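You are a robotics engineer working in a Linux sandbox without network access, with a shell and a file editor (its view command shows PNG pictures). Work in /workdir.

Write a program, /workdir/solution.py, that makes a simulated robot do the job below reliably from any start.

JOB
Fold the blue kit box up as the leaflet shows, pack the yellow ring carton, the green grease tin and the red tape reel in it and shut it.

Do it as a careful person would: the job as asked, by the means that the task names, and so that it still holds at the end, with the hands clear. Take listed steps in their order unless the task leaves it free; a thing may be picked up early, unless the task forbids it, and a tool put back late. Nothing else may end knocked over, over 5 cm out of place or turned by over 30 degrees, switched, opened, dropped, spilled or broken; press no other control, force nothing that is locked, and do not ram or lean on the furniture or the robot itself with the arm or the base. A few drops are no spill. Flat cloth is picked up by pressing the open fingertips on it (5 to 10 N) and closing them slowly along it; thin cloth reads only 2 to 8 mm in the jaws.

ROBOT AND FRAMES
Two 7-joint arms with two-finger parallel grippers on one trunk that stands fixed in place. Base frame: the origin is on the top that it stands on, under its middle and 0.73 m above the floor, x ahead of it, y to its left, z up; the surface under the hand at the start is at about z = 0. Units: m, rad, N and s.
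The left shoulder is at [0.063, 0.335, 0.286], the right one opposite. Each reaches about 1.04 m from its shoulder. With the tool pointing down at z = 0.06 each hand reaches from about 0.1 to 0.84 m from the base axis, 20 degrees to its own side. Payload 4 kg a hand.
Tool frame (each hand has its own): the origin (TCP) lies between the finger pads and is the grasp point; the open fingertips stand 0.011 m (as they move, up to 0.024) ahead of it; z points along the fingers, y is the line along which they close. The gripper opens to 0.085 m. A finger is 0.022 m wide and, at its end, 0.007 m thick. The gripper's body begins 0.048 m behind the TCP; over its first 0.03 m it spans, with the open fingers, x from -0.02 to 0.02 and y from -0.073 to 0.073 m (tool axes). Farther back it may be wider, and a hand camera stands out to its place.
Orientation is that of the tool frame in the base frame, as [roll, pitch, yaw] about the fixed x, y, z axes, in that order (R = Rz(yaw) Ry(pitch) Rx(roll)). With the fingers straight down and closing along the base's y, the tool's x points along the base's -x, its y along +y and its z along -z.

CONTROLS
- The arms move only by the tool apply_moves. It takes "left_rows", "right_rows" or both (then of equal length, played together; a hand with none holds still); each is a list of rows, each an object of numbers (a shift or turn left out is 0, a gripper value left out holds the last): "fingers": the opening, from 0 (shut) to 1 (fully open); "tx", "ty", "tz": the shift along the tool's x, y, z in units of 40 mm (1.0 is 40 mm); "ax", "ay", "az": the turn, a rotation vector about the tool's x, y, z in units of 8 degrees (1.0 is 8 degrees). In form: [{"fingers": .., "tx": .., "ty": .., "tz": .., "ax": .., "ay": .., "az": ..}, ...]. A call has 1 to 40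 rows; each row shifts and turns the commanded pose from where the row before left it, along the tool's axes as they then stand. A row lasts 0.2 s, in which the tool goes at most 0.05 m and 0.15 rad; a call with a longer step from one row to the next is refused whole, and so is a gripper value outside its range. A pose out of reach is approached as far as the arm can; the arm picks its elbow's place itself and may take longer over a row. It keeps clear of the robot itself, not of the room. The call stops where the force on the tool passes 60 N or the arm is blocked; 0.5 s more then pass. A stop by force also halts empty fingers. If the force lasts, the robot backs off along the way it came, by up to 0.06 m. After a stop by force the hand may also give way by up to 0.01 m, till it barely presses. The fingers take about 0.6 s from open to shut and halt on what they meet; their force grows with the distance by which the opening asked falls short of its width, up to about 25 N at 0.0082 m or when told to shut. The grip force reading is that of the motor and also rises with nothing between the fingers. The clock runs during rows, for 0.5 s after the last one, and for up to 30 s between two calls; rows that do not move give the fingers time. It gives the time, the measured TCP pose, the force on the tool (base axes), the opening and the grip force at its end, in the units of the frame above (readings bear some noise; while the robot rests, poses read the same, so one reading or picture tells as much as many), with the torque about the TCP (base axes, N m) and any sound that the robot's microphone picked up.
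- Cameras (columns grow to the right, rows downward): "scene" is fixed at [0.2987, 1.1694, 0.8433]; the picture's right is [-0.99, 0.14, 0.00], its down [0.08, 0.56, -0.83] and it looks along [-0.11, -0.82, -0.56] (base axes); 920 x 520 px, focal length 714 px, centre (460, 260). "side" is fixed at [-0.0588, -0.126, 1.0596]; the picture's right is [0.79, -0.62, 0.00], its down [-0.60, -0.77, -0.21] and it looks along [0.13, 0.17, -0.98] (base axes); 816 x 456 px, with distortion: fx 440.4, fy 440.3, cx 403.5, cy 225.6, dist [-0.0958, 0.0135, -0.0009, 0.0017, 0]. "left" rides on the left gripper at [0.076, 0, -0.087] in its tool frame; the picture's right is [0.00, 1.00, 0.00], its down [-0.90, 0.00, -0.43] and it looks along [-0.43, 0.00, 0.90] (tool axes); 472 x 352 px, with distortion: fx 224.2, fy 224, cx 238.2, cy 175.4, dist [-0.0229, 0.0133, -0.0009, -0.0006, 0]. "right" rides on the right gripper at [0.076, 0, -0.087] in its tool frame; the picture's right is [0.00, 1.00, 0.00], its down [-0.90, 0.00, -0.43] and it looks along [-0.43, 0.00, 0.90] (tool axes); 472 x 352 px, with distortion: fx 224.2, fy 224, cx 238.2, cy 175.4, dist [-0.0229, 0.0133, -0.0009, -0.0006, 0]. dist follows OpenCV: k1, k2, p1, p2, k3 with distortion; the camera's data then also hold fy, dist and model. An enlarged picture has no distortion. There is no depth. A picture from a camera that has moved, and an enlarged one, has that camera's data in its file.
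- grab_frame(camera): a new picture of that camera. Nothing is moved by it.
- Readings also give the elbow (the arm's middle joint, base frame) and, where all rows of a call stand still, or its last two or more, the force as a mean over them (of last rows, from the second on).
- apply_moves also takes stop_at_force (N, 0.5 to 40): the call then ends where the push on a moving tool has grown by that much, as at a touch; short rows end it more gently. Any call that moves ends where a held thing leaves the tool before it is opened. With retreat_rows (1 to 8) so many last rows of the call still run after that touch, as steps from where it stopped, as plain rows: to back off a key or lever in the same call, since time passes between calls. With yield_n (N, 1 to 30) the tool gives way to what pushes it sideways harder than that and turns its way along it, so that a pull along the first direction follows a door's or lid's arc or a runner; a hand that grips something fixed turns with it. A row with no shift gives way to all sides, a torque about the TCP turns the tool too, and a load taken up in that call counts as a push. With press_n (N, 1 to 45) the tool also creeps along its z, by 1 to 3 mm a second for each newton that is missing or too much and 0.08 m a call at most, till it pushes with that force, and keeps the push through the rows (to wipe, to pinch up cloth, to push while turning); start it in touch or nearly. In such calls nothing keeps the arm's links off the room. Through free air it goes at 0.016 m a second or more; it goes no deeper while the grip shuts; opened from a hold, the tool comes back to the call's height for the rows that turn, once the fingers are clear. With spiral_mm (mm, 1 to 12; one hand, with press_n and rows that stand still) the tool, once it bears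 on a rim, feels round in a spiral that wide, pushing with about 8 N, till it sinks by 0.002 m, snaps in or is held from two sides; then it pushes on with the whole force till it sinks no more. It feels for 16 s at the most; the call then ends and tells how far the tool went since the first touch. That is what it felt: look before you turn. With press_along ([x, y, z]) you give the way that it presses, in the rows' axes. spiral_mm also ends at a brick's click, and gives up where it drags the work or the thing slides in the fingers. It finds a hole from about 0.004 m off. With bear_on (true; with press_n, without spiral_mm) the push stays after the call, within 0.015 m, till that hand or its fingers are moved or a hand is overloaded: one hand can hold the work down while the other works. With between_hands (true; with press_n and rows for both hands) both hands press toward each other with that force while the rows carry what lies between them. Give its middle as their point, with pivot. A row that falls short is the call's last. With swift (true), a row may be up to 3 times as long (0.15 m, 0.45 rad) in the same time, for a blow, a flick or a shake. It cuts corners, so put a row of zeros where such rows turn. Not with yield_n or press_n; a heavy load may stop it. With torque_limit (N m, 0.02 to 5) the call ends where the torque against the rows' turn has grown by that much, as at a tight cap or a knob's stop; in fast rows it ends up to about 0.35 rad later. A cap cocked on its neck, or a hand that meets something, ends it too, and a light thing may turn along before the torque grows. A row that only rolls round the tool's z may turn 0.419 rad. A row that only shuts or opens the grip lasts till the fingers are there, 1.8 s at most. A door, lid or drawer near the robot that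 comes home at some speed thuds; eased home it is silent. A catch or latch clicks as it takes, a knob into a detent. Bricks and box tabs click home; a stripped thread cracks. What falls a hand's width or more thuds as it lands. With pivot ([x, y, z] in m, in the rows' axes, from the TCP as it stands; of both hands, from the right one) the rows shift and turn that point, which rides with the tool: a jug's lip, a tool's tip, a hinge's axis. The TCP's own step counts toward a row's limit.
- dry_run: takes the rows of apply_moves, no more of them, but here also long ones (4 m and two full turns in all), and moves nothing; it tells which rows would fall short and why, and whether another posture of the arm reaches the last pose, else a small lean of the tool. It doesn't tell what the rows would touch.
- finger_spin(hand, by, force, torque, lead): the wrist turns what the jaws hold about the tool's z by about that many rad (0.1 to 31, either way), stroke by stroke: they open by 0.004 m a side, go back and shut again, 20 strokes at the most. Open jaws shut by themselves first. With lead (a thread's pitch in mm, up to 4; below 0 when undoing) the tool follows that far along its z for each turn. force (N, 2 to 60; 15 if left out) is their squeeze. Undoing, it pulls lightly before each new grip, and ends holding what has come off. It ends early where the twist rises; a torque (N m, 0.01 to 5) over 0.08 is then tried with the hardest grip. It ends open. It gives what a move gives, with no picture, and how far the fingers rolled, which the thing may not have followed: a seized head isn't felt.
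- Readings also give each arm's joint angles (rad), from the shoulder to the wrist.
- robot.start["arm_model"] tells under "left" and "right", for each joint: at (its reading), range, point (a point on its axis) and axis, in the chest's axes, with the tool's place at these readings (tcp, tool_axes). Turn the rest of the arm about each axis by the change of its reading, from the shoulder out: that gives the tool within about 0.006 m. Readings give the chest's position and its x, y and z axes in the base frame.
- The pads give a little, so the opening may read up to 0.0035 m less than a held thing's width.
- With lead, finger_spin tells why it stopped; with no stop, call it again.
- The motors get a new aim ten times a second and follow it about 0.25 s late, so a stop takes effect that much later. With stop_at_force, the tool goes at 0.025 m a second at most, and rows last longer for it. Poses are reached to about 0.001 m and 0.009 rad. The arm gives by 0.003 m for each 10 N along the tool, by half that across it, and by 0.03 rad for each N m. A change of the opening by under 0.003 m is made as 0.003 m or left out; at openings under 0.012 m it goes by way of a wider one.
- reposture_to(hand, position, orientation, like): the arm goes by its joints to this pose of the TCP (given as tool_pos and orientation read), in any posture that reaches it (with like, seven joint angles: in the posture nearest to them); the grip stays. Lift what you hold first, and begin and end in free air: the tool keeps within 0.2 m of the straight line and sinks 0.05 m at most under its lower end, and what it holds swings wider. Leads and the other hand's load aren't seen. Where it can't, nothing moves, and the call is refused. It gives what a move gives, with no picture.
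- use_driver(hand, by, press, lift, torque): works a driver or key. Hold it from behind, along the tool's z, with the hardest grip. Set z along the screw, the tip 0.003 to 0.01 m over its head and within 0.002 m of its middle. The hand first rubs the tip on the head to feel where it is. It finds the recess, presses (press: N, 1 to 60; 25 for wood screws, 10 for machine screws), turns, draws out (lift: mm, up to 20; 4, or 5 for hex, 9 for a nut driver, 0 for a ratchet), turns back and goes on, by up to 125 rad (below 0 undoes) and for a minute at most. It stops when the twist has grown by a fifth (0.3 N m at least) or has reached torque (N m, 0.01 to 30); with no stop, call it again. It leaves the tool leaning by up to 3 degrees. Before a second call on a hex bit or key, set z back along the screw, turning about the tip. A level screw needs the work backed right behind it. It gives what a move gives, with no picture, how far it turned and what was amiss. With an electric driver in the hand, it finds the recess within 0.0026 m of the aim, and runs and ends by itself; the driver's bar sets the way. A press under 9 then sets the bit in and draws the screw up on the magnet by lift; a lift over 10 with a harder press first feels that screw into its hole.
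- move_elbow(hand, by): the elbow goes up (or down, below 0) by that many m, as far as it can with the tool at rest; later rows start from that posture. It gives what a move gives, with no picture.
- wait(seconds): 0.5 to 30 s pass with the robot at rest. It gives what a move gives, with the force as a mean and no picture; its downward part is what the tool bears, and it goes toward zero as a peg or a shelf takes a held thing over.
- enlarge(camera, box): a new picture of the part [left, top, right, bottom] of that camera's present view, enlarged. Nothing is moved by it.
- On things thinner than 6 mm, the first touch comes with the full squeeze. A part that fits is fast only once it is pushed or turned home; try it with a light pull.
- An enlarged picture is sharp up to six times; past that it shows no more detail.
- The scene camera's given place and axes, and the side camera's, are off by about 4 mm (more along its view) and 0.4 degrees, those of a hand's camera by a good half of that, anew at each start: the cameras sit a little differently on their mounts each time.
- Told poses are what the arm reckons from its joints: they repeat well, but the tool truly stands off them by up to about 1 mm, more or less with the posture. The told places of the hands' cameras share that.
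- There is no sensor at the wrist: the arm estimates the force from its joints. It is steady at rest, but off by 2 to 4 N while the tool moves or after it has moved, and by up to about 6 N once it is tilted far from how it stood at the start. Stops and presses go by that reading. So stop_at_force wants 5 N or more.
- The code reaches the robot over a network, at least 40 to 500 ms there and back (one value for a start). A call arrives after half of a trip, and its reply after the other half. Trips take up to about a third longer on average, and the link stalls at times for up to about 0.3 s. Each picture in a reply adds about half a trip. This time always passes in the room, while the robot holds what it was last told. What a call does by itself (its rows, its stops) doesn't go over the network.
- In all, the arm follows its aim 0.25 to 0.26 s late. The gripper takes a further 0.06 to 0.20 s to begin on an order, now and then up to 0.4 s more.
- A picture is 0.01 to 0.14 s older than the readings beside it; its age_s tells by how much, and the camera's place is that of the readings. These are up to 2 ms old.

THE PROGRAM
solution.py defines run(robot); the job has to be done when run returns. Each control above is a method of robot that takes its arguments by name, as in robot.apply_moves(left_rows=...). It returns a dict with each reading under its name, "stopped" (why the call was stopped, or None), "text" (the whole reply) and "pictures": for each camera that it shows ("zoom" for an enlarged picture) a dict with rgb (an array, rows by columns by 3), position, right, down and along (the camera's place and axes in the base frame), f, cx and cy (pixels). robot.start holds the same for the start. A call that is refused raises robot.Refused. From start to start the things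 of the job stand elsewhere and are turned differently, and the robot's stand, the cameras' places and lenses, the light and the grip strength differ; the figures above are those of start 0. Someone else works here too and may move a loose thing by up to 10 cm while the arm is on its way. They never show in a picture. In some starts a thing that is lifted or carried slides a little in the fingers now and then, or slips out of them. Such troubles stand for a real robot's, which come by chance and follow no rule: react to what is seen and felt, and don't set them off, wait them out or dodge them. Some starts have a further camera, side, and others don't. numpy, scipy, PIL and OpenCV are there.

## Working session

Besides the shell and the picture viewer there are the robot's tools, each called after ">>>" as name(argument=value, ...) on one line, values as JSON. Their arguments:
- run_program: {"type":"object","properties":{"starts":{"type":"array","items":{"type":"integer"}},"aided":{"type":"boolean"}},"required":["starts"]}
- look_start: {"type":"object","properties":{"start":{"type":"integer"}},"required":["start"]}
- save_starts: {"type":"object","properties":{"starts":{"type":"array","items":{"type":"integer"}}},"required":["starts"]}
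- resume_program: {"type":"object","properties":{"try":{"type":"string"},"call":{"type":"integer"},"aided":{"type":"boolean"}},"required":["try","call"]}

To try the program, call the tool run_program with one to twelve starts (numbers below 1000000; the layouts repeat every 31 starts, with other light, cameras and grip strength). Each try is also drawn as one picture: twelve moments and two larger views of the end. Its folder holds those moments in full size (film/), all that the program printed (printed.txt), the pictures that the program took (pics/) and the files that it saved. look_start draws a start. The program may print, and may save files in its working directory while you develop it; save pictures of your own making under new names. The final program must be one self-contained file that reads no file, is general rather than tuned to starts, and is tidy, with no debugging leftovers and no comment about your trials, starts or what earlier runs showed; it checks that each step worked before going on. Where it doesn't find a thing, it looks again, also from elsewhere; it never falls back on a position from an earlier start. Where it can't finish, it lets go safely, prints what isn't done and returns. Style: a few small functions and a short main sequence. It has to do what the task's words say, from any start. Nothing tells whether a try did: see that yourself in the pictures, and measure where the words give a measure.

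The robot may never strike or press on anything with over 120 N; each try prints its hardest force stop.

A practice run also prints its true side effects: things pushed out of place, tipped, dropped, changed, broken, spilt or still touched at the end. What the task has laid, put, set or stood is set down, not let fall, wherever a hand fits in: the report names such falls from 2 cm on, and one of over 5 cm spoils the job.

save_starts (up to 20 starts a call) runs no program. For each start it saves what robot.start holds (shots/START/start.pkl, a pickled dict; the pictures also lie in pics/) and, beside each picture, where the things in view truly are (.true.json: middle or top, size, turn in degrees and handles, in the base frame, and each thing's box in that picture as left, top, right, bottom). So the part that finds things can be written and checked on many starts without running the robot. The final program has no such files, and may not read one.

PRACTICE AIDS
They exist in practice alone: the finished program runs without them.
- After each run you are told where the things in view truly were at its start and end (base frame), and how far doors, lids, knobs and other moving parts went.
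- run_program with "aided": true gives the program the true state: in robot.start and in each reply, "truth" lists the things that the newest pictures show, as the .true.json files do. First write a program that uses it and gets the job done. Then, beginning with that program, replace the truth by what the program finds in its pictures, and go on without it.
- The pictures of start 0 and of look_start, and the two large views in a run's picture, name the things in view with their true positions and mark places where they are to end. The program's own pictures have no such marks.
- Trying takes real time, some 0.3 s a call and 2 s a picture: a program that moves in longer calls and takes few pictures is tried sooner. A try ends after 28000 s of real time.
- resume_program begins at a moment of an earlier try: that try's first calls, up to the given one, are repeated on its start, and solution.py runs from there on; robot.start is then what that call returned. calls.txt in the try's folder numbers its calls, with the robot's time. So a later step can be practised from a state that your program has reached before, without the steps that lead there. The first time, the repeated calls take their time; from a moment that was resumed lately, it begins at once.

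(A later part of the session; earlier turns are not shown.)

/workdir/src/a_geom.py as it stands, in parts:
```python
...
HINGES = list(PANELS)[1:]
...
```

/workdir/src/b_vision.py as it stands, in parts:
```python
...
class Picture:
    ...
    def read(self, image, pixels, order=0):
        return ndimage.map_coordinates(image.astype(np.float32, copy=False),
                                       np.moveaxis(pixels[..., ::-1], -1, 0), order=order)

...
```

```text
truly, parts that move: blue kit box right back ear turns from 90 (shut) to 0 (open) degrees: 0 at the start, -42.1 to 90 on the way, 89.2 at the end; blue kit box right lid wing turns from 90 (shut) to 0 (open) degrees: 0 at the start, 0 to 167.2 on the way, 96.7 at the end; blue kit box back wall turns from 90 (shut) to 0 (open) degrees: -0 at the start, -0.3 to 90.6 on the way, 86.8 at the end; blue kit box lid turns from 90 (shut) to 0 (open) degrees: 0 at the start, -0.5 to 94.2 on the way, 94.2 at the end; blue kit box right side turns from 90 (shut) to 0 (open) degrees: 0 at the start, 0 to 149.7 on the way, 89.5 at the end; blue kit box left back ear turns from 90 (shut) to 0 (open) degrees: 0 at the start, -41.4 to 91.7 on the way, 89.4 at the end; blue kit box left side turns from 90 (shut) to 0 (open) degrees: 0 at the start, 0 to 146.3 on the way, 91.8 at the end; blue kit box lid flap turns from 90 (shut) to 0 (open) degrees: 0 at the start, 0 to 96.8 on the way, 85.1 at the end
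[30] ls L3/10>90   [47] rs R7/10>91   [64] lfe L1/15>88,90   [75] rbe R2/12>89,91   [88] lbe R7/3>92,90   [102] rfe L16/4>86,92   [114] fw L10/2>89,94,85  clicks2 [139] rlw R9/6>97   [158] move L1/24 [165] llw L4/6>89   [183] lf R5/14>36   [202] lf R6/14>52   [218] raise R6/13>24,-0   [232] pack carton L6/12 [254] pack tin R6/16 [268] pack reel R7/1 [283] move R1/15 [290] shut L2/15>87,94,85   The box is folded, packed and shut.
end 757s cpu 74

start 106: the program ran to its end; ended at 831 s after 357 calls; force stops 0; side effects: none; picture: runs/103_start106/film.png
truly, at the start (base frame, m): blue kit box middle [0.146, -0.13, 0.002], turned 173.0 degrees; yellow ring carton middle [0.074, 0.09, 0.009], turned 177.0 degrees; blue kit box inside top [0.146, -0.132, 0.003], turned 173.0 degrees; green grease tin middle [0.164, -0.601, 0.009], turned 61.0 degrees; red tape reel middle [0.316, -0.479, 0.009], turned -43.0 degrees; leaflet middle [0.44, -0.191, 0.133], turned -98.0 degrees; blue kit box left front ear middle [0.259, -0.04, 0.002], turned to 0.0 degrees (shut 90.0, open 0.0); blue kit box left side middle [0.247, -0.142, 0.002], turned to 0.0 degrees (shut 90.0, open 0.0); blue kit box left back ear middle [0.235, -0.242, 0.002], turned to 0.0 degrees (shut 90.0, open 0.0); blue kit box front wall middle [0.158, -0.029, 0.002], turned to -0.0 degrees (shut 90.0, open 0.0); blue kit box wall top middle [0.161, -0.007, 0.002], turned to 0.0 degrees (shut 90.0, open 0.0); blue kit box inner wall middle [0.164, 0.016, 0.002], turned to 0.0 degrees (shut 90.0, open 0.0); blue kit box left lid wing middle [0.214, -0.339, 0.002], turned to 0.0 degrees (shut 90.0, open 0.0); blue kit box back wall middle [0.134, -0.231, 0.002], turned to -0.0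 degrees (shut 90.0, open 0.0)
truly, at the end (base frame, m): blue kit box middle [0.273, 0.187, 0.002], turned 180.0 degrees; yellow ring carton middle [0.263, 0.148, 0.012], turned 180.0 degrees; blue kit box inside top [0.273, 0.185, 0.003], turned 180.0 degrees; green grease tin middle [0.296, 0.208, 0.012], turned -46.0 degrees; red tape reel middle [0.235, 0.215, 0.012], turned -25.0 degrees; white wheel adapter middle [0.295, 0.4, 0.03], turned -20.0 degrees; blue kit box wall top middle [0.273, 0.265, 0.04], turned to 94.5 degrees (shut 90.0, open 0.0); blue kit box left front ear middle [0.33, 0.265, 0.021], turned to 89.5 degrees (shut 90.0, open 0.0); blue kit box front wall middle [0.273, 0.269, 0.021], turned to 89.3 degrees (shut 90.0, open 0.0); blue kit box inner wall middle [0.273, 0.262, 0.021], turned to 84.4 degrees (shut 90.0, open 0.0); blue kit box lid flap middle [0.273, 0.257, 0.022], turned to 85.0 degrees (shut 90.0, open 0.0); blue kit box right front ear middle [0.217, 0.265, 0.02], turned to 89.5 degrees (shut 90.0, open 0.0); blue kit box lid middle [0.273, 0.18, 0.039], turned to 94.3 degrees (shut 90.0, open 0.0); blue kit box left lid wing middle [0.348, 0.182, 0.024], turned to 96.9 degrees (shut 90.0, open 0.0); blue kit box left side middle [0.354, 0.187, 0.021], turned to 90.6 degrees (shut 90.0, open 0.0); leaflet middle [0.514, 0.68, 0.133], turned -90.0 degrees
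truly, parts that move: blue kit box left front ear turns from 90 (shut) to 0 (open) degrees: 0 at the start, -39.4 to 92.4 on the way, 89.5 at the end; blue kit box left side turns from 90 (shut) to 0 (open) degrees: 0 at the start, 0 to 145.1 on the way, 90.6 at the end; blue kit box left back ear turns from 90 (shut) to 0 (open) degrees: 0 at the start, -39.4 to 90 on the way, 89.3 at the end; blue kit box front wall turns from 90 (shut) to 0 (open) degrees: -0 at the start, -0 to 90.8 on the way, 89.3 at the end; blue kit box wall top turns from 90 (shut) to 0 (open) degrees: 0 at the start, 0 to 94.9 on the way, 94.5 at the end; blue kit box inner wall turns from 90 (shut) to 0 (open) degrees: 0 at the start, 0 to 99.7 on the way, 84.4 at the end; blue kit box left lid wing turns from 90 (shut) to 0 (open) degrees: 0 at the start, 0 to 168.6 on the way, 96.9 at the end; blue kit box back wall turns from 90 (shut) to 0 (open) degrees: -0 at the start, -0.3 to 90.6 on the way, 86.9 at the end
NOSIDE [26] ls L13/2>89   [48] move L3/15 (drift 124 short 1 @50) [58] rs L8/5>90   [78] rfe L11/6>90,90   [91] move R1/16 [99] lfe L2/16>88,89   [115] lbe L5/10>88,89   [130] move L2/19 [139] rbe R5/6>91,90   [153] move R1/17 [160] fw L2/13>89,95,84  clicks2 [182] llw R9/3>97   [201] move R1/29 [211] rlw L8/5>94 mv5  [231] move R5/10 [239] lf R7/6>53   [258] raise L4/16>23,-0   [274] move L2/15 [283] pack carton R22/0 [299] pack tin R6/11 (drift 132 short 2 @303) [320] pack reel R5/11 [339] shut R11/4 (drift 112 short 1 @341)>87,94,85   The box is folded, packed and shut.
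end 831s cpu 122

start 108: the program ran to its end; ended at 811 s after 340 calls; force stops 0; side effects: none; picture: runs/103_start108/film.png
truly, at the start (base frame, m): blue kit box middle [0.182, 0.123, 0.002], turned -177.0 degrees; yellow ring carton middle [0.303, 0.365, 0.009], turned -122.0 degrees; blue kit box inside top [0.182, 0.122, 0.003], turned -177.0 degrees; green grease tin middle [0.04, -0.179, 0.009], turned -93.0 degrees; red tape reel middle [0.27, -0.253, 0.009], turned -14.0 degrees; leaflet middle [0.524, 0.071, 0.133], turned -88.0 degrees; blue kit box left front ear middle [0.279, 0.23, 0.002], turned to 0.0 degrees (shut 90.0, open 0.0); blue kit box left lid wing middle [0.283, -0.072, 0.002], turned to 0.0 degrees (shut 90.0, open 0.0); blue kit box left back ear middle [0.287, 0.027, 0.002], turned to 0.0 degrees (shut 90.0, open 0.0); blue kit box left side middle [0.283, 0.128, 0.002], turned to 0.0 degrees (shut 90.0, open 0.0); blue kit box lid middle [0.191, -0.074, 0.002], turned to 0.0 degrees (shut 90.0, open 0.0); blue kit box back wall middle [0.187, 0.022, 0.002], turned to -0.0 degrees (shut 90.0, open 0.0); blue kit box lid flap middle [0.195, -0.165, 0.002], turned to 0.0 degrees (shut 90.0, open 0.0); blue kit box inner wall middle [0.176, 0.27, 0.002], turned to 0.0 degrees (shut 90.0, open 0.0); blue kit box wall top middle [0.177, 0.247, 0.002], turned to 0.0 degrees (shut 90.0, open 0.0); blue kit box front wall middle [0.178, 0.224, 0.002], turned to -0.0 degrees (shut 90.0, open 0.0)
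truly, at the end (base frame, m): blue kit box middle [0.261, 0.129, 0.002], turned -178.0 degrees; yellow ring carton middle [0.262, 0.089, 0.012], turned -179.0 degrees; blue kit box inside top [0.261, 0.127, 0.003], turned -178.0 degrees; green grease tin middle [0.28, 0.141, 0.012], turned -110.0 degrees; red tape reel middle [0.219, 0.152, 0.012], turned -75.0 degrees; blue kit box wall top middle [0.259, 0.207, 0.04], turned to 93.7 degrees (shut 90.0, open 0.0); blue kit box front wall middle [0.259, 0.211, 0.021], turned to 89.2 degrees (shut 90.0, open 0.0); blue kit box inner wall middle [0.259, 0.203, 0.021], turned to 85.2 degrees (shut 90.0, open 0.0); blue kit box lid flap middle [0.259, 0.199, 0.022], turned to 84.9 degrees (shut 90.0, open 0.0)
truly, parts that move: blue kit box left front ear turns from 90 (shut) to 0 (open) degrees: 0 at the start, -45 to 93.7 on the way, 89.5 at the end; blue kit box left lid wing turns from 90 (shut) to 0 (open) degrees: 0 at the start, 0 to 168.7 on the way, 97.5 at the end; blue kit box left back ear turns from 90 (shut) to 0 (open) degrees: 0 at the start, -44.9 to 90.1 on the way, 89.3 at the end; blue kit box left side turns from 90 (shut) to 0 (open) degrees: 0 at the start, 0 to 151.7 on the way, 90.4 at the end; blue kit box lid turns from 90 (shut) to 0 (open) degrees: 0 at the start, -0.8 to 94.4 on the way, 94.4 at the end; blue kit box back wall turns from 90 (shut) to 0 (open) degrees: -0 at the start, -0.2 to 90.7 on the way, 86.9 at the end; blue kit box lid flap turns from 90 (shut) to 0 (open) degrees: 0 at the start, 0 to 94 on the way, 84.9 at the end; blue kit box inner wall turns from 90 (shut) to 0 (open) degrees: 0 at the start, 0 to 106.2 on the way, 85.2 at the end
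[27] ls L12/2>91   [45] move L1/14 [52] rs R5/10>91   [71] lbe R2/13>89,91  >89,91   [88] lfe L5/3>89,92   [102] rbe R9/6>91,91   [115] rfe R17/3>89,91   [129] move L1/16 [137] fw L10/8>52,54,62  clicks0 [163] fw L2/11>89,94,85  clicks2 [181] llw R8/5>98   [199] move R1/18 [207] rlw L5/5>96   [226] lf R15/-1>50   [243] raise R3/15>27,-0   [258] pack carton R2/20 [272] pack tin L3/17 Trouble: the grease tin is not in the fingers
[297] pack tin L10/4 [311] pack reel R3/11 [324] shut R5/15>87,94,85   The box is folded, packed and shut.
end 810s cpu 91

start 109: the program ran to its end; ended at 832 s after 345 calls; force stops 0; side effects: none; picture: runs/103_start109/film.png
truly, at the start (base frame, m): blue kit box middle [0.271, -0.279, 0.002], turned -154.0 degrees; yellow ring carton middle [0.039, -0.187, 0.009], turned -133.0 degrees; blue kit box inside top [0.271, -0.28, 0.003], turned -154.0 degrees; green grease tin middle [0.536, -0.365, 0.009], turned 115.0 degrees; red tape reel middle [0.479, -0.619, 0.009], turned -101.0 degrees; leaflet middle [0.474, -0.047, 0.133], turned -47.0 degrees; blue kit box lid flap middle [0.399, -0.538, 0.002], turned to 0.0 degrees (shut 90.0, open 0.0); blue kit box lid middle [0.358, -0.456, 0.002], turned to 0.0 degrees (shut 90.0, open 0.0); blue kit box left lid wing middle [0.442, -0.417, 0.002], turned to 0.0 degrees (shut 90.0, open 0.0); blue kit box left front ear middle [0.316, -0.142, 0.002], turned to 0.0 degrees (shut 90.0, open 0.0); blue kit box right lid wing middle [0.277, -0.499, 0.002], turned to 0.0 degrees (shut 90.0, open 0.0); blue kit box back wall middle [0.316, -0.37, 0.002], turned to -0.0 degrees (shut 90.0, open 0.0); blue kit box left back ear middle [0.406, -0.324, 0.002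], turned to 0.0 degrees (shut 90.0, open 0.0); blue kit box left side middle [0.361, -0.234, 0.002], turned to 0.0 degrees (shut 90.0, open 0.0); blue kit box inner wall middle [0.206, -0.147, 0.002], turned to 0.0 degrees (shut 90.0, open 0.0); blue kit box wall top middle [0.216, -0.168, 0.002], turned to 0.0 degrees (shut 90.0, open 0.0)
truly, at the end (base frame, m): blue kit box middle [0.274, -0.338, 0.002], turned -138.0 degrees; yellow ring carton middle [0.298, -0.366, 0.012], turned -137.0 degrees; blue kit box inside top [0.275, -0.339, 0.003], turned -138.0 degrees; green grease tin middle [0.273, -0.304, 0.012], turned 148.0 degrees; red tape reel middle [0.227, -0.35, 0.012], turned 13.0 degrees; blue kit box right back ear middle [0.283, -0.436, 0.021], turned to 89.3 degrees (shut 90.0, open 0.0); white wheel adapter middle [-0.074, 0.209, 0.03], turned 25.0 degrees; blue kit box back wall middle [0.329, -0.399, 0.021], turned to 86.9 degrees (shut 90.0, open 0.0)
truly, parts that move: blue kit box lid flap turns from 90 (shut) to 0 (open) degrees: 0 at the start, 0 to 92.3 on the way, 85 at the end; blue kit box lid turns from 90 (shut) to 0 (open) degrees: 0 at the start, -0.5 to 94.3 on the way, 94.3 at the end; blue kit box left lid wing turns from 90 (shut) to 0 (open) degrees: 0 at the start, 0 to 144.3 on the way, 87.6 at the end; blue kit box left front ear turns from 90 (shut) to 0 (open) degrees: 0 at the start, -23.4 to 91.1 on the way, 89.5 at the end; blue kit box right lid wing turns from 90 (shut) to 0 (open) degrees: 0 at the start, 0 to 168.7 on the way, 99.6 at the end; blue kit box back wall turns from 90 (shut) to 0 (open) degrees: -0 at the start, -0.3 to 90.6 on the way, 86.9 at the end; blue kit box left back ear turns from 90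 (shut) to 0 (open) degrees: 0 at the start, -23.4 to 90 on the way, 89.2 at the end; blue kit box left side turns from 90 (shut) to 0 (open) degrees: 0 at the start, 0 to 141.4 on the way, 89.2 at the end
NOSIDE [26] ls R5/11 Trouble: the edge has slipped off the pad
[54] ls R4/10>87   [74] move R0/16 [82] rs L6/11>90   [101] lbe R2/15>86,87   [114] rfe L4/6>91,90   [125] lfe L13/0>89,88   [138] move L2/24 [147] rbe R4/13>89,90   [161] fw L5/6>89,91,88  clicks2 [187] rlw R17/15>8   [209] rlw R14/2>100   [228] llw R20/2>88   [249] lf R10/15>49   [268] raise R2/16>24,4   [281] pack carton L6/10 [296] pack tin R4/9 [309] pack reel R3/14 [326] shut R6/6>87,94,85   The box is folded, packed and shut.
end 831s cpu 75

start 110: the program ran to its end; ended at 812 s after 392 calls; force stops 0; side effects: none; picture: runs/103_start110/film.png
truly, at the start (base frame, m): blue kit box middle [0.282, 0.291, 0.002], turned -176.0 degrees; yellow ring carton middle [0.094, 0.575, 0.009], turned 171.0 degrees; blue kit box inside top [0.282, 0.289, 0.003], turned -176.0 degrees; green grease tin middle [0.144, -0.191, 0.009], turned -84.0 degrees; red tape reel middle [0.154, -0.035, 0.009], turned -101.0 degrees; leaflet middle [0.51, 0.136, 0.133], turned -92.0 degrees; blue kit box left lid wing middle [0.386, 0.097, 0.002], turned to 0.0 degrees (shut 90.0, open 0.0); blue kit box lid middle [0.295, 0.094, 0.002], turned to 0.0 degrees (shut 90.0, open 0.0); blue kit box lid flap middle [0.3, 0.003, 0.002], turned to 0.0 degrees (shut 90.0, open 0.0); blue kit box left front ear middle [0.377, 0.399, 0.002], turned to 0.0 degrees (shut 90.0, open 0.0); blue kit box inner wall middle [0.273, 0.437, 0.002], turned to 0.0 degrees (shut 90.0, open 0.0); blue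 kit box left back ear middle [0.389, 0.197, 0.002], turned to 0.0 degrees (shut 90.0, open 0.0); white wheel adapter middle [0.295, 0.8, 0.03], turned -20.0 degrees; blue kit box back wall middle [0.289, 0.19, 0.002], turned to -0.0 degrees (shut 90.0, open 0.0); blue kit box wall top middle [0.274, 0.415, 0.002], turned to 0.0 degrees (shut 90.0, open 0.0); blue kit box right lid wing middle [0.203, 0.086, 0.002], turned to 0.0 degrees (shut 90.0, open 0.0)
truly, at the end (base frame, m): blue kit box middle [0.295, 0.213, 0.002], turned -178.0 degrees; blue kit box inside top [0.295, 0.212, 0.003], turned -178.0 degrees; green grease tin middle [0.314, 0.237, 0.012], turned -108.0 degrees; red tape reel middle [0.253, 0.235, 0.012], turned -82.0 degrees; blue kit box wall top middle [0.292, 0.292, 0.04], turned to 94.2 degrees (shut 90.0, open 0.0); blue kit box front wall middle [0.292, 0.295, 0.021], turned to 89.3 degrees (shut 90.0, open 0.0); blue kit box inner wall middle [0.292, 0.288, 0.021], turned to 84.7 degrees (shut 90.0, open 0.0); blue kit box right front ear middle [0.235, 0.29, 0.02], turned to 89.5 degrees (shut 90.0, open 0.0); blue kit box lid flap middle [0.292, 0.284, 0.022], turned to 84.9 degrees (shut 90.0, open 0.0); white wheel adapter middle [0.295, 0.8, 0.03], turned -20.0 degrees
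truly, parts that move: blue kit box left lid wing turns from 90 (shut) to 0 (open) degrees: 0 at the start, 0 to 167.2 on the way, 95.9 at the end; blue kit box lid turns from 90 (shut) to 0 (open) degrees: 0 at the start, -0.7 to 94.5 on the way, 94.5 at the end; blue kit box lid flap turns from 90 (shut) to 0 (open) degrees: 0 at the start, 0 to 89.9 on the way, 84.9 at the end; blue kit box left front ear turns from 90 (shut) to 0 (open) degrees: 0 at the start, -37.1 to 92.7 on the way, 89.5 at the end; blue kit box inner wall turns from 90 (shut) to 0 (open) degrees: 0 at the start, 0 to 98.4 on the way, 84.7 at the end; blue kit box left back ear turns from 90 (shut) to 0 (open) degrees: 0 at the start, -37.1 to 90.5 on the way, 89.3 at the end; blue kit box back wall turns from 90 (shut) to 0 (open) degrees: -0 at the start, -0.2 to 90.4 on the way, 86.9 at the end; blue kit box wall top turns from 90 (shut) to 0 (open) degrees: 0 at the start, 0 to 94.8 on the way, 94.2 at the end
[27] rs R16/-0>90   [47] set reel R6/15 [59] move R7/6 [68] ls L5/9>88   [88] lbe R3/16>90,89   [101] rbe R2/15>89,90   [113] lfe L11/0>88,89   [129] move R4/15 [137] rfe L3/15>88,90   [151] fw L6/10>89,95,84  clicks2 [176] llw L10/9 Trouble: the edge has slipped off the pad
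[200] llw L14/5>23 mv20  [225] llw L16/0>96   [241] move L5/15 [251] rlw R8/3>96   [272] lf R7/5>48   [292] move R3/15 [300] raise L3/15>25,-0   [314] pack carton L6/13 [331] pack tin L6/10 [348] pack reel R8/10 [365] move R2/17 [374] shut R4/8 ! bw 95/87,l 86/94;>87,94,85   The box is folded, packed and shut.
end 812s cpu 100

start 111: the program ran to its end; ended at 791 s after 382 calls; force stops 0; side effects: none; picture: runs/103_start111/film.png
truly, at the start (base frame, m): blue kit box middle [0.28, -0.336, 0.002], turned -170.0 degrees; yellow ring carton middle [0.125, -0.051, 0.009], turned -124.0 degrees; blue kit box inside top [0.28, -0.338, 0.003], turned -170.0 degrees; green grease tin middle [0.418, -0.666, 0.009], turned 174.0 degrees; red tape reel middle [0.543, -0.485, 0.009], turned 46.0 degrees; leaflet middle [0.498, -0.115, 0.133], turned -52.0 degrees; blue kit box left lid wing middle [0.404, -0.518, 0.002], turned to 0.0 degrees (shut 90.0, open 0.0); blue kit box lid middle [0.313, -0.531, 0.002], turned to 0.0 degrees (shut 90.0, open 0.0); blue kit box lid flap middle [0.329, -0.621, 0.002], turned to 0.0 degrees (shut 90.0, open 0.0); blue kit box left back ear middle [0.396, -0.418, 0.002], turned to 0.0 degrees (shut 90.0, open 0.0); blue kit box back wall middle [0.297, -0.436, 0.002], turned to -0.0 degrees (shut 90.0, open 0.0); blue kit box right lid wing middle [0.223, -0.549, 0.002], turned to 0.0 degrees (shut 90.0, open 0.0); blue kit box left front ear middle [0.361, -0.218, 0.002], turned to 0.0 degrees (shut 90.0, open 0.0); blue kit box inner wall middle [0.254, -0.192, 0.002], turned to 0.0 degrees (shut 90.0, open 0.0); blue kit box right back ear middle [0.197, -0.453, 0.002], turned to 0.0 degrees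 (shut 90.0, open 0.0); blue kit box left side middle [0.379, -0.319, 0.002], turned to 0.0 degrees (shut 90.0, open 0.0)
truly, at the end (base frame, m): blue kit box middle [0.233, -0.217, 0.002], turned -169.0 degrees; blue kit box inside top [0.233, -0.218, 0.003], turned -169.0 degrees; green grease tin middle [0.257, -0.195, 0.012], turned 23.0 degrees; red tape reel middle [0.196, -0.192, 0.012], turned 38.0 degrees; blue kit box right back ear middle [0.19, -0.305, 0.021], turned to 89.3 degrees (shut 90.0, open 0.0); blue kit box back wall middle [0.249, -0.298, 0.021], turned to 86.9 degrees (shut 90.0, open 0.0); blue kit box left back ear middle [0.306, -0.283, 0.021], turned to 89.2 degrees (shut 90.0, open 0.0); blue kit box lid middle [0.234, -0.224, 0.039], turned to 94.3 degrees (shut 90.0, open 0.0)
truly, parts that move: blue kit box left lid wing turns from 90 (shut) to 0 (open) degrees: 0 at the start, 0 to 162.9 on the way, 94.3 at the end; blue kit box lid turns from 90 (shut) to 0 (open) degrees: 0 at the start, -0.5 to 94.3 on the way, 94.3 at the end; blue kit box lid flap turns from 90 (shut) to 0 (open) degrees: 0 at the start, 0 to 92.2 on the way, 85 at the end; blue kit box left back ear turns from 90 (shut) to 0 (open) degrees: 0 at the start, -34.8 to 92.6 on the way, 89.2 at the end; blue kit box back wall turns from 90 (shut) to 0 (open) degrees: -0 at the start, -0.3 to 90.5 on the way, 86.9 at the end; blue kit box right lid wing turns from 90 (shut) to 0 (open) degrees: 0 at the start, 0 to 166 on the way, 96 at the end; blue kit box left front ear turns from 90 (shut) to 0 (open) degrees: 0 at the start, -34.8 to 91.2 on the way, 89.5 at the end; blue kit box inner wall turns from 90 (shut) to 0 (open) degrees: 0 at the start, 0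 to 103.7 on the way, 85.8 at the end
NOSIDE [25] ls R7/8>87   [49] set reel R4/32 [61] move L1/16 [69] rs R9/2>91   [88] lfe L3/12>89,87   [102] rbe R3/17>89,91   [116] lbe R7/11>92,88   [130] rfe R17/8>86,91   [146] move L1/15 [153] fw L4/7>89,93,86  clicks2 [180] move R1/15 [187] rlw R6/15>96   [207] move L1/17 [214] llw R12/5>6   [238] llw R14/2>94   [263] lf R9/4>49   [282] raise R3/15>26,-0   [296] set carton L17/2 [312] pack carton R6/7 (drift 119 short 0 @324) [331] pack tin R4/8 [350] pack reel R7/12 [366] shut R9/7>87,94,85   The box is folded, packed and shut.
end 791s cpu 90

start 112: the program ran to its end; ended at 788 s after 329 calls; force stops 0; side effects: none; picture: runs/103_start112/film.png
truly, at the start (base frame, m): blue kit box middle [0.081, -0.159, 0.002], turned -173.0 degrees; yellow ring carton middle [0.082, 0.14, 0.009], turned 101.0 degrees; blue kit box inside top [0.081, -0.16, 0.003], turned -173.0 degrees; green grease tin middle [0.24, -0.564, 0.009], turned -24.0 degrees; red tape reel middle [0.09, -0.592, 0.009], turned -161.0 degrees; leaflet middle [0.458, -0.293, 0.133], turned -87.0 degrees; blue kit box left front ear middle [0.169, -0.045, 0.002], turned to 0.0 degrees (shut 90.0, open 0.0); blue kit box left side middle [0.181, -0.147, 0.002], turned to 0.0 degrees (shut 90.0, open 0.0); blue kit box left back ear middle [0.193, -0.246, 0.002], turned to 0.0 degrees (shut 90.0, open 0.0); blue kit box front wall middle [0.069, -0.058, 0.002], turned to -0.0 degrees (shut 90.0, open 0.0); blue kit box wall top middle [0.066, -0.035, 0.002], turned to 0.0 degrees (shut 90.0, open 0.0); blue kit box inner wall middle [0.064, -0.013, 0.002], turned to 0.0 degrees (shut 90.0, open 0.0); blue kit box left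 lid wing middle [0.196, -0.346, 0.002], turned to 0.0 degrees (shut 90.0, open 0.0)
truly, at the end (base frame, m): blue kit box middle [0.329, 0.186, 0.002], turned 168.0 degrees; yellow ring carton middle [0.321, 0.148, 0.012], turned -12.0 degrees; blue kit box inside top [0.328, 0.185, 0.003], turned 168.0 degrees; green grease tin middle [0.36, 0.198, 0.012], turned 175.0 degrees; red tape reel middle [0.302, 0.214, 0.012], turned -129.0 degrees; leaflet middle [0.458, -0.293, 0.133], turned -87.0 degrees; leaflet middle [0.514, 0.68, 0.133], turned -90.0 degrees; white wheel adapter middle [0.295, 0.4, 0.03], turned -20.0 degrees
truly, parts that move: blue kit box left front ear turns from 90 (shut) to 0 (open) degrees: 0 at the start, -41.3 to 91.5 on the way, 89.5 at the end; blue kit box left side turns from 90 (shut) to 0 (open) degrees: 0 at the start, 0 to 146.6 on the way, 89.3 at the end; blue kit box left back ear turns from 90 (shut) to 0 (open) degrees: 0 at the start, -41.3 to 91.3 on the way, 89.2 at the end; blue kit box front wall turns from 90 (shut) to 0 (open) degrees: -0 at the start, -0 to 90.7 on the way, 89.2 at the end; blue kit box wall top turns from 90 (shut) to 0 (open) degrees: 0 at the start, 0 to 92.3 on the way, 92.1 at the end; blue kit box inner wall turns from 90 (shut) to 0 (open) degrees: 0 at the start, 0 to 100.9 on the way, 86.9 at the end; blue kit box left lid wing turns from 90 (shut) to 0 (open) degrees: 0 at the start, 0 to 160.4 on the way, 95.9 at the end; blue kit box right front ear turns from 90 (shut) to 0 (open) degrees: 0 at the start, -41.2 to 90.1 on the way, 89.5 at the end
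[24] ls L13/0>90   [46] move R4/12 [56] rs R5/4>90   [73] lfe R2/15>92,90   [86] rfe R7/5>89,90   [99] rbe R10/1>89,90   [114] move L1/15 [122] lbe R4/13>91,90  >91,90   [140] fw R19/1>89,92,87  clicks2 [165] llw L6/11>97 mv5  [184] move R2/14 [192] rlw L6/5>97   [213] lf L18/-1>46   [235] raise L6/9>24,-0   [250] pack carton R2/22 (drift 135 short 1 @251) [265] pack tin R4/12 [285] pack reel R5/16 (drift 132 short 1 @289) [304] move L1/15 [312] shut R6/12>87,94,85   The box is folded, packed and shut.
end 788s cpu 89

start 114: the program ran to its end; ended at 684 s after 318 calls; force stops 0; side effects: none; picture: runs/103_start114/film.png
truly, at the start (base frame, m): blue kit box middle [0.183, -0.056, 0.002], turned 155.0 degrees; yellow ring carton middle [0.081, 0.204, 0.009], turned 135.0 degrees; blue kit box inside top [0.183, -0.058, 0.003], turned 155.0 degrees; green grease tin middle [0.228, -0.435, 0.009], turned -145.0 degrees; red tape reel middle [0.251, -0.334, 0.009], turned 126.0 degrees; leaflet middle [0.45, -0.182, 0.133], turned -101.0 degrees; blue kit box left front ear middle [0.318, -0.005, 0.002], turned to 0.0 degrees (shut 90.0, open 0.0); blue kit box left side middle [0.275, -0.098, 0.002], turned to 0.0 degrees (shut 90.0, open 0.0); blue kit box wall top middle [0.235, 0.057, 0.002], turned to 0.0 degrees (shut 90.0, open 0.0); blue kit box inner wall middle [0.244, 0.077, 0.002], turned to 0.0 degrees (shut 90.0, open 0.0); blue kit box front wall middle [0.226, 0.036, 0.002], turned to -0.0 degrees (shut 90.0, open 0.0); blue kit box left back ear middle [0.233, -0.189, 0.002], turned to 0.0 degrees (shut 90.0, open 0.0); blue kit box right front ear middle [0.134, 0.079, 0.002], turned to 0.0 degrees (shut 90.0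, open 0.0); blue kit box back wall middle [0.141, -0.148, 0.002], turned to -0.0 degrees (shut 90.0, open 0.0); blue kit box right side middle [0.091, -0.014, 0.002], turned to 0.0 degrees (shut 90.0, open 0.0); blue kit box left lid wing middle [0.183, -0.276, 0.002], turned to 0.0 degrees (shut 90.0, open 0.0)
truly, at the end (base frame, m): blue kit box middle [0.279, 0.213, 0.002], turned -180.0 degrees; yellow ring carton middle [0.276, 0.172, 0.012], turned 179.0 degrees; blue kit box inside top [0.279, 0.211, 0.003], turned -180.0 degrees; green grease tin middle [0.306, 0.238, 0.012], turned -114.0 degrees; red tape reel middle [0.24, 0.235, 0.012], turned 135.0 degrees; white wheel adapter middle [0.295, 0.5, 0.03], turned -20.0 degrees; leaflet middle [0.45, -0.182, 0.133], turned -101.0 degrees; blue kit box wall top middle [0.279, 0.292, 0.04], turned to 94.5 degrees (shut 90.0, open 0.0); blue kit box front wall middle [0.279, 0.295, 0.021], turned to 89.3 degrees (shut 90.0, open 0.0); blue kit box left front ear middle [0.336, 0.291, 0.021], turned to 89.5 degrees (shut 90.0, open 0.0); blue kit box inner wall middle [0.279, 0.288, 0.021], turned to 84.4 degrees (shut 90.0, open 0.0); blue kit box lid flap middle [0.279, 0.283, 0.022], turned to 85.1 degrees (shut 90.0, open 0.0); blue kit box right front ear middle [0.221, 0.291, 0.021], turned to 89.5 degrees (shut 90.0, open 0.0); blue kit box lid middle [0.279, 0.206, 0.039], turned to 94.2 degrees (shut 90.0, open 0.0)
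truly, parts that move: blue kit box left front ear turns from 90 (shut) to 0 (open) degrees: 0 at the start, -39.4 to 93.2 on the way, 89.5 at the end; blue kit box left side turns from 90 (shut) to 0 (open) degrees: 0 at the start, 0 to 145 on the way, 89.7 at the end; blue kit box wall top turns from 90 (shut) to 0 (open) degrees: 0 at the start, 0 to 94.8 on the way, 94.5 at the end; blue kit box inner wall turns from 90 (shut) to 0 (open) degrees: 0 at the start, 0 to 100.2 on the way, 84.4 at the end; blue kit box front wall turns from 90 (shut) to 0 (open) degrees: -0 at the start, -0 to 90.8 on the way, 89.3 at the end; blue kit box left back ear turns from 90 (shut) to 0 (open) degrees: 0 at the start, -39.4 to 91.3 on the way, 89.3 at the end; blue kit box right front ear turns from 90 (shut) to 0 (open) degrees: 0 at the start, -41.4 to 93.2 on the way, 89.5 at the end; blue kit box back wall turns from 90 (shut) to 0 (open) degrees: -0 at the start, -0.2 to 90.6 on the way, 86.9 at the end
NOSIDE  (drift 128 short 1 @7)[27] ls L10/9 ! rbe -47/0;>89   [50] move L5/15 ! rbe -47/0; [60] rs R5/10>90   [81] rfe R5/12>89,90   [94] lfe L6/8>90,89   [107] rbe R12/3>87,90   [119] move R1/19 [127] lbe R3/10>91,89   [140] fw L7/7>89,95,84  clicks2 [164] move R2/15 [172] rlw R5/5>93   [189] llw L6/6>98   [207] lf R7/5>38   [227] move L2/15 [235] raise R3/14>25,-0   [250] pack carton R1/19 [263] pack tin R5/7 [279] pack reel R7/8 [293] move L1/18 [302] shut R6/7>87,94,85   The box is folded, packed and shut.
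end 684s cpu 89

start 115: the program ran to its end; ended at 607 s after 302 calls; force stops 0; side effects: none; picture: runs/103_start115/film.png
truly, at the start (base frame, m): blue kit box middle [0.297, -0.345, 0.002], turned -119.0 degrees; yellow ring carton middle [0.145, -0.091, 0.009], turned 44.0 degrees; blue kit box inside top [0.299, -0.346, 0.003], turned -119.0 degrees; green grease tin middle [0.583, -0.561, 0.009], turned -55.0 degrees; red tape reel middle [0.368, -0.583, 0.009], turned 169.0 degrees; leaflet middle [0.426, -0.052, 0.133], turned -55.0 degrees; blue kit box lid flap middle [0.549, -0.486, 0.002], turned to 0.0 degrees (shut 90.0, open 0.0); blue kit box right lid wing middle [0.426, -0.523, 0.002], turned to 0.0 degrees (shut 90.0, open 0.0); blue kit box lid middle [0.469, -0.441, 0.002], turned to 0.0 degrees (shut 90.0, open 0.0); blue kit box left lid wing middle [0.516, -0.363, 0.002], turned to 0.0 degrees (shut 90.0, open 0.0); blue kit box right back ear middle [0.335, -0.482, 0.002], turned to 0.0 degrees (shut 90.0, open 0.0); blue kit box back wall middle [0.385, -0.394, 0.002], turned to -0.0 degrees (shut 90.0, open 0.0); blue kit box left back ear middle [0.434, -0.306, 0.002], turned to 0.0 degrees (shut 90.0, open 0.0); blue kit box right side middle [0.248, -0.433, 0.002], turned to 0.0 degrees (shut 90.0, open 0.0); blue kit box left side middle [0.347, -0.257, 0.002], turned to 0.0 degrees (shut 90.0, open 0.0); blue kit box left front ear middle [0.257, -0.207, 0.002], turned to 0.0 degrees (shut 90.0, open 0.0)
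truly, at the end (base frame, m): blue kit box middle [0.344, -0.282, 0.002], turned -142.0 degrees; yellow ring carton middle [0.362, -0.311, 0.012], turned -142.0 degrees; blue kit box inside top [0.345, -0.283, 0.003], turned -142.0 degrees; red tape reel middle [0.3, -0.283, 0.012], turned -130.0 degrees; white wheel adapter middle [-0.074, 0.209, 0.03], turned 25.0 degrees
truly, parts that move: blue kit box lid flap turns from 90 (shut) to 0 (open) degrees: 0 at the start, 0 to 94.6 on the way, 84.6 at the end; blue kit box right lid wing turns from 90 (shut) to 0 (open) degrees: 0 at the start, 0 to 166.8 on the way, 94.4 at the end; blue kit box lid turns from 90 (shut) to 0 (open) degrees: 0 at the start, -0.5 to 94.7 on the way, 94.7 at the end; blue kit box left lid wing turns from 90 (shut) to 0 (open) degrees: 0 at the start, 0 to 148.9 on the way, 89.8 at the end; blue kit box right back ear turns from 90 (shut) to 0 (open) degrees: 0 at the start, -42.1 to 91.1 on the way, 89.3 at the end; blue kit box back wall turns from 90 (shut) to 0 (open) degrees: -0 at the start, -0.2 to 90.5 on the way, 86.9 at the end; blue kit box left back ear turns from 90 (shut) to 0 (open) degrees: 0 at the start, -40.4 to 89.9 on the way, 89.3 at the end; blue kit box right side turns from 90 (shut) to 0 (open) degrees: 0 at the start, 0 to 150.5 on the way, 90.6 at the end
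[28] ls L6/5>89   [46] rs R15/0>91   [66] lfe L1/15>89,89   [77] rbe R2/15 ! bw -7/-0;>91,91   [91] lbe R5/13>90,89  >90,89   [112] move R3/15 [120] rfe L4/15>88,91  >88,91   [137] fw L4/7>89,94,85  clicks2 [161] rlw R13/5>94   [181] llw R11/15>90   [202] lf R9/14>50   [223] raise R3/15>21,7   [240] pack carton L6/3 [254] pack tin R4/9 [270] pack reel R3/11 [285] shut R4/6>87,95,85   The box is folded, packed and shut.
end 607s cpu 73

start 116: the program ran to its end; ended at 862 s after 413 calls; force stops 0; side effects: none; picture: runs/103_start116/film.png
truly, at the start (base frame, m): blue kit box middle [0.25, -0.25, 0.002], turned -121.0 degrees; yellow ring carton middle [0.099, -0.049, 0.009], turned 67.0 degrees; blue kit box inside top [0.251, -0.251, 0.003], turned -121.0 degrees; green grease tin middle [0.6, -0.377, 0.009], turned -82.0 degrees; red tape reel middle [0.325, -0.593, 0.009], turned 67.0 degrees; leaflet middle [0.448, -0.094, 0.133], turned -34.0 degrees; blue kit box lid flap middle [0.496, -0.401, 0.002], turned to 0.0 degrees (shut 90.0, open 0.0); blue kit box right lid wing middle [0.372, -0.433, 0.002], turned to 0.0 degrees (shut 90.0, open 0.0); blue kit box lid middle [0.418, -0.353, 0.002], turned to 0.0 degrees (shut 90.0, open 0.0); blue kit box left side middle [0.303, -0.164, 0.002], turned to 0.0 degrees (shut 90.0, open 0.0); blue kit box left back ear middle [0.388, -0.217, 0.002], turned to 0.0 degrees (shut 90.0, open 0.0); blue kit box right back ear middle [0.283, -0.389, 0.002], turned to 0.0 degrees (shut 90.0, open 0.0); blue kit box left front ear middle [0.215, -0.111, 0.002], turned to 0.0 degrees (shut 90.0, open 0.0); blue kit box left lid wing middle [0.468, -0.277, 0.002], turned to 0.0 degrees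 (shut 90.0, open 0.0); blue kit box back wall middle [0.336, -0.303, 0.002], turned to -0.0 degrees (shut 90.0, open 0.0); blue kit box front wall middle [0.163, -0.198, 0.002], turned to -0.0 degrees (shut 90.0, open 0.0)
truly, at the end (base frame, m): blue kit box middle [0.241, -0.248, 0.002], turned -133.0 degrees; yellow ring carton middle [0.264, -0.278, 0.012], turned -133.0 degrees; blue kit box inside top [0.242, -0.249, 0.003], turned -133.0 degrees; green grease tin middle [0.233, -0.216, 0.012], turned -41.0 degrees; red tape reel middle [0.189, -0.258, 0.012], turned 100.0 degrees; white wheel adapter middle [-0.074, 0.209, 0.03], turned 25.0 degrees
truly, parts that move: blue kit box lid flap turns from 90 (shut) to 0 (open) degrees: 0 at the start, 0 to 94.6 on the way, 85 at the end; blue kit box right lid wing turns from 90 (shut) to 0 (open) degrees: 0 at the start, 0 to 167.6 on the way, 96.1 at the end; blue kit box lid turns from 90 (shut) to 0 (open) degrees: 0 at the start, -0.4 to 83.9 on the way, 83.6 at the end; blue kit box left side turns from 90 (shut) to 0 (open) degrees: 0 at the start, 0 to 146.1 on the way, 89.6 at the end; blue kit box left back ear turns from 90 (shut) to 0 (open) degrees: 0 at the start, -41.2 to 89.8 on the way, 89.1 at the end; blue kit box right back ear turns from 90 (shut) to 0 (open) degrees: 0 at the start, -42.1 to 90.1 on the way, 89.2 at the end; blue kit box left front ear turns from 90 (shut) to 0 (open) degrees: 0 at the start, -41.2 to 91.2 on the way, 89.5 at the end; blue kit box left lid wing turns from 90 (shut) to 0 (open) degrees: 0 at the start, 0 to 163 on the way, 96 at the end
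[26] move L1/21 [33] ls L9/7 ! rfe -27/0;>90   [52] move L0/20 [59] rs R7/10>91   [77] lbe L5/6>89,90   [89] rbe R4/10>87,91   [102] rfe R12/10>87,91  >87,91   [121] move L2/14 [130] lfe L4/14>88,90   [145] move R2/15 [153] fw L5/5>89,94,85  clicks2 [177] rlw R10/6>96   [199] move R5/7 [207] llw L6/7>97   [226] lf R5/12>9   [246] lf R3/12>50   [263] raise R3/16>26,-0   [278] set carton L23/7 !LOST ; Trouble: the box is not as it was
[299] set carton L13/15 Trouble: the ring carton is not in the fingers
[335] pack carton L8/11 [351] pack tin R5/10 [366] pack reel R8/5 [380] move L2/11 [388] shut R3/11 Trouble: the lid does not go down
 ! x 244/241,y -254/-248,fw 80/89,bw 96/86;The box is folded, packed and shut.
end 862s cpu 130
```

View /workdir/runs/103_start116/film.png

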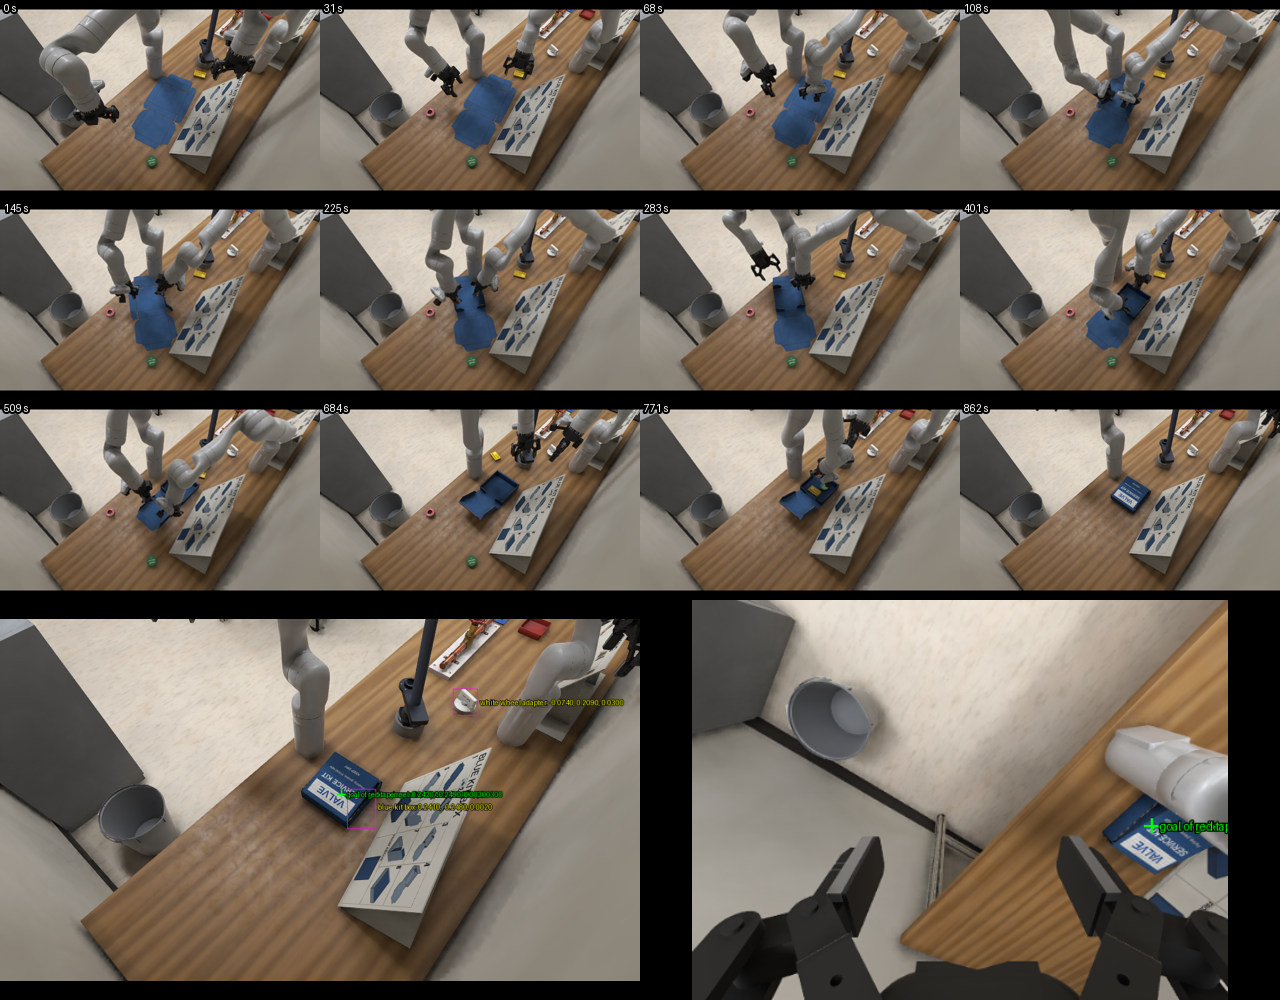

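```bash
cd /workdir; tail -32 runs/103_start116/calls.txt | cut -c1-200; ls runs/103_start116/pics | tail -24; cat ch.py; cat mont.py
```

```text
382 785.4 s apply_moves
383 786.9 s apply_moves
384 787.0 s grab_frame
385 787.3 s grab_frame
386 794.3 s apply_moves
387 794.4 s grab_frame
388 794.7 s grab_frame
389 798.7 s apply_moves
390 801.2 s apply_moves
391 803.4 s apply_moves
392 805.1 s reposture_to
393 806.5 s apply_moves
394 806.7 s grab_frame
395 806.9 s grab_frame
396 815.8 s apply_moves
397 824.5 s apply_moves
398 831.5 s apply_moves
399 832.6 s apply_moves
400 834.5 s apply_moves
401 835.7 s apply_moves
402 839.0 s apply_moves
403 841.3 s apply_moves
404 843.4 s apply_moves
405 843.6 s grab_frame
406 843.8 s grab_frame
407 844.0 s grab_frame
408 844.3 s grab_frame
409 853.5 s apply_moves
410 855.9 s apply_moves
411 858.4 s apply_moves
412 860.9 s apply_moves
413 862.3 s reposture_to
423_left.json
423_left.png
424_right.json
424_right.png
428_left.json
428_left.png
429_right.json
429_right.png
431_left.json
431_left.png
432_right.json
432_right.png
438_left.json
438_left.png
439_right.json
439_right.png
450_left.json
450_left.png
451_right.json
451_right.png
452_left.json
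452_left.png
453_right.json
453_right.png
import pickle,sys
for f in sys.argv[2:]:
    L=pickle.load(open(f'runs/{f}/log.pkl','rb'))
    for n,t,name,c,box in L.get('choices',[]):
        if any(k in name for k in sys.argv[1].split(',')): print(f[4:],n,name[5:],box[:3].round().astype(int).tolist(),' '.join(f'{k}={v:.0f}' for k,v in c.items() if not k.endswith('-1') or 'shut' in name))
import sys,glob
from PIL import Image,ImageDraw
# usage: mont.py out cols width files...
out,cols,w=sys.argv[1],int(sys.argv[2]),int(sys.argv[3]); fs=sys.argv[4:]
ims=[Image.open(f).convert('RGB') for f in fs]
h=max(int(i.height*w/i.width) for i in ims)
W=Image.new('RGB',(cols*w,h*((len(ims)+cols-1)//cols)))
for k,(i,f) in enumerate(zip(ims,fs)):
    i=i.resize((w,int(i.height*w/i.width)),Image.LANCZOS); ImageDraw.Draw(i).text((3,3),f.split('/')[-1][:-4],fill=(255,255,0)); W.paste(i,((k%cols)*w,(k//cols)*h))
W.save(out)
```

```bash
cd /workdir; P=runs/103_start116/pics; python mont.py v/a.png 3 600 $P/438_left.png $P/439_right.png $P/450_left.png $P/451_right.png $P/452_left.png $P/453_right.png; python ch.py shut 103_start116 103_start115 103_start110; python - <<'EOF'
import pickle,numpy as np
np.set_printoptions(precision=1,suppress=True,linewidth=200)
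L=pickle.load(open('runs/103_start116/log.pkl','rb'))
for l in L['looks'][-6:]:
    if l['kind']=='box': print(l['pics'],l['ok'],l['unsure'],'\n prior',l['prior'],'\n fit  ',l['fit'],'\n true ',l['true'],l['fresh'])
EOF
python - <<'EOF'
import glob
exec(open('/workdir/src/a_geom.py').read()); print(HINGES)
EOF
```

```text
start116 388 the lid [240, -255, -131] side=-1 along1=-0 roll1=-0 flip1=0 along-1=0 roll-1=0 flip-1=0
start115 285 the lid [343, -282, -142] side=-1 along1=-0 roll1=-0 flip1=0 along-1=-1 roll-1=-3 flip-1=180
start110 374 the lid [296, 213, -178] side=-1 along1=1 roll1=2 flip1=0 along-1=3 roll-1=4 flip-1=0
[122, 123] 0.8838383838383839 [] 
 prior [ 192.2 -193.9 -136.4   87.3   91.1   90.1   23.4   -0.1   49.7   89.2   90.2   91.5   97.    91.2   88.8   88.4   95.7] 
 fit   [ 192.2 -193.8 -136.2   86.9   90.8   90.1   24.6   -0.1   49.7   89.    90.2   91.5   97.    90.8   88.8   88.4   95.7] 
 true  [ 192.  -192.  -136.    89.3   93.5   85.5   26.    -0.2   49.7   89.8   89.5   89.2   97.    90.3   88.8   86.8   96.2] [0, 1, 2, 3, 4, 5, 6, 7, 9, 10, 11, 13, 15, 16]
[124, 125] 0.9226519337016574 [] 
 prior [ 192.2 -193.8 -136.2   86.9   90.8   90.1   24.6   -0.1   49.7   89.    90.2   91.5   97.    90.8   88.8   88.4   95.7] 
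 fit   [ 191.5 -193.9 -136.1   90.    90.7   90.1   26.1   -0.    50.    88.3   90.2   90.3   96.5   93.1   88.8   88.1   95.9] 
 true  [ 192.  -192.  -136.    89.3   93.5   85.5   26.    -0.    50.    89.8   89.5   89.2   97.    90.3   88.8   86.8   95.9] [0, 1, 2, 3, 4, 5, 6, 9, 10, 11, 12, 13, 15]
[126, 127] 0.9283582089552239 [] 
 prior [ 240.9 -253.1 -132.1   90.    90.7   90.1   26.1   -0.    50.    88.3   90.2   90.3   96.5   93.1   88.8   88.1   95.9] 
 fit   [ 240.2 -254.8 -131.4   90.4   90.7   90.1   25.8   -0.    49.2   87.2   90.2   89.9   96.4   93.5   88.8   88.    96.7] 
 true  [ 241.  -253.  -132.    89.3   93.5   85.5   25.5   -0.    49.2   89.4   89.5   89.2   97.    90.3   88.8   86.8   96.7] [0, 1, 2, 3, 4, 5, 6, 9, 10, 11, 12, 13, 15]
[128, 129] 0.9178082191780822 [] 
 prior [ 240.2 -254.8 -131.4   90.4   90.7   90.1   25.8   -0.    49.2   87.2   90.2   89.9   96.4   93.5   88.8   88.    96.7] 
 fit   [ 241.6 -253.8 -131.9   89.8   90.7   90.1   25.7   -0.    49.6   89.1   90.2   89.9   96.2   91.6   88.8   88.    96.5] 
 true  [ 241.  -253.  -132.    89.3   93.5   85.5   25.7   -0.3   50.    89.4   89.5   89.2   97.    90.3   88.8   86.8   96.2] [0, 1, 2, 3, 4, 5, 7, 8, 9, 10, 11, 12, 13, 15, 16]
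[132, 133] 0.6424870466321243 [] 
 prior [ 241.6 -253.8 -131.9   89.8   90.7   90.1   25.7   -0.    49.6   89.1   90.2   89.9   96.2   91.6   88.8   88.    96.5] 
 fit   [ 244.3 -253.6 -132.7   80.4   90.7   90.1   96.    85.5   49.7   90.2   90.1   86.1   96.2   86.5   88.8   85.7   96.5] 
 true  [ 241.  -248.  -133.    89.2   94.7   84.2   85.6   83.6   85.    89.6   90.1   89.1   96.    86.5   88.8   85.7   96.1] [0, 1, 2, 3, 4, 5, 6, 7, 8, 9, 11, 12, 16]
['front wall', 'wall top', 'inner wall', 'back wall', 'lid', 'lid flap', 'left side', 'left front ear', 'left back ear', 'left lid wing', 'right side', 'right front ear', 'right back ear', 'right lid wing']
```

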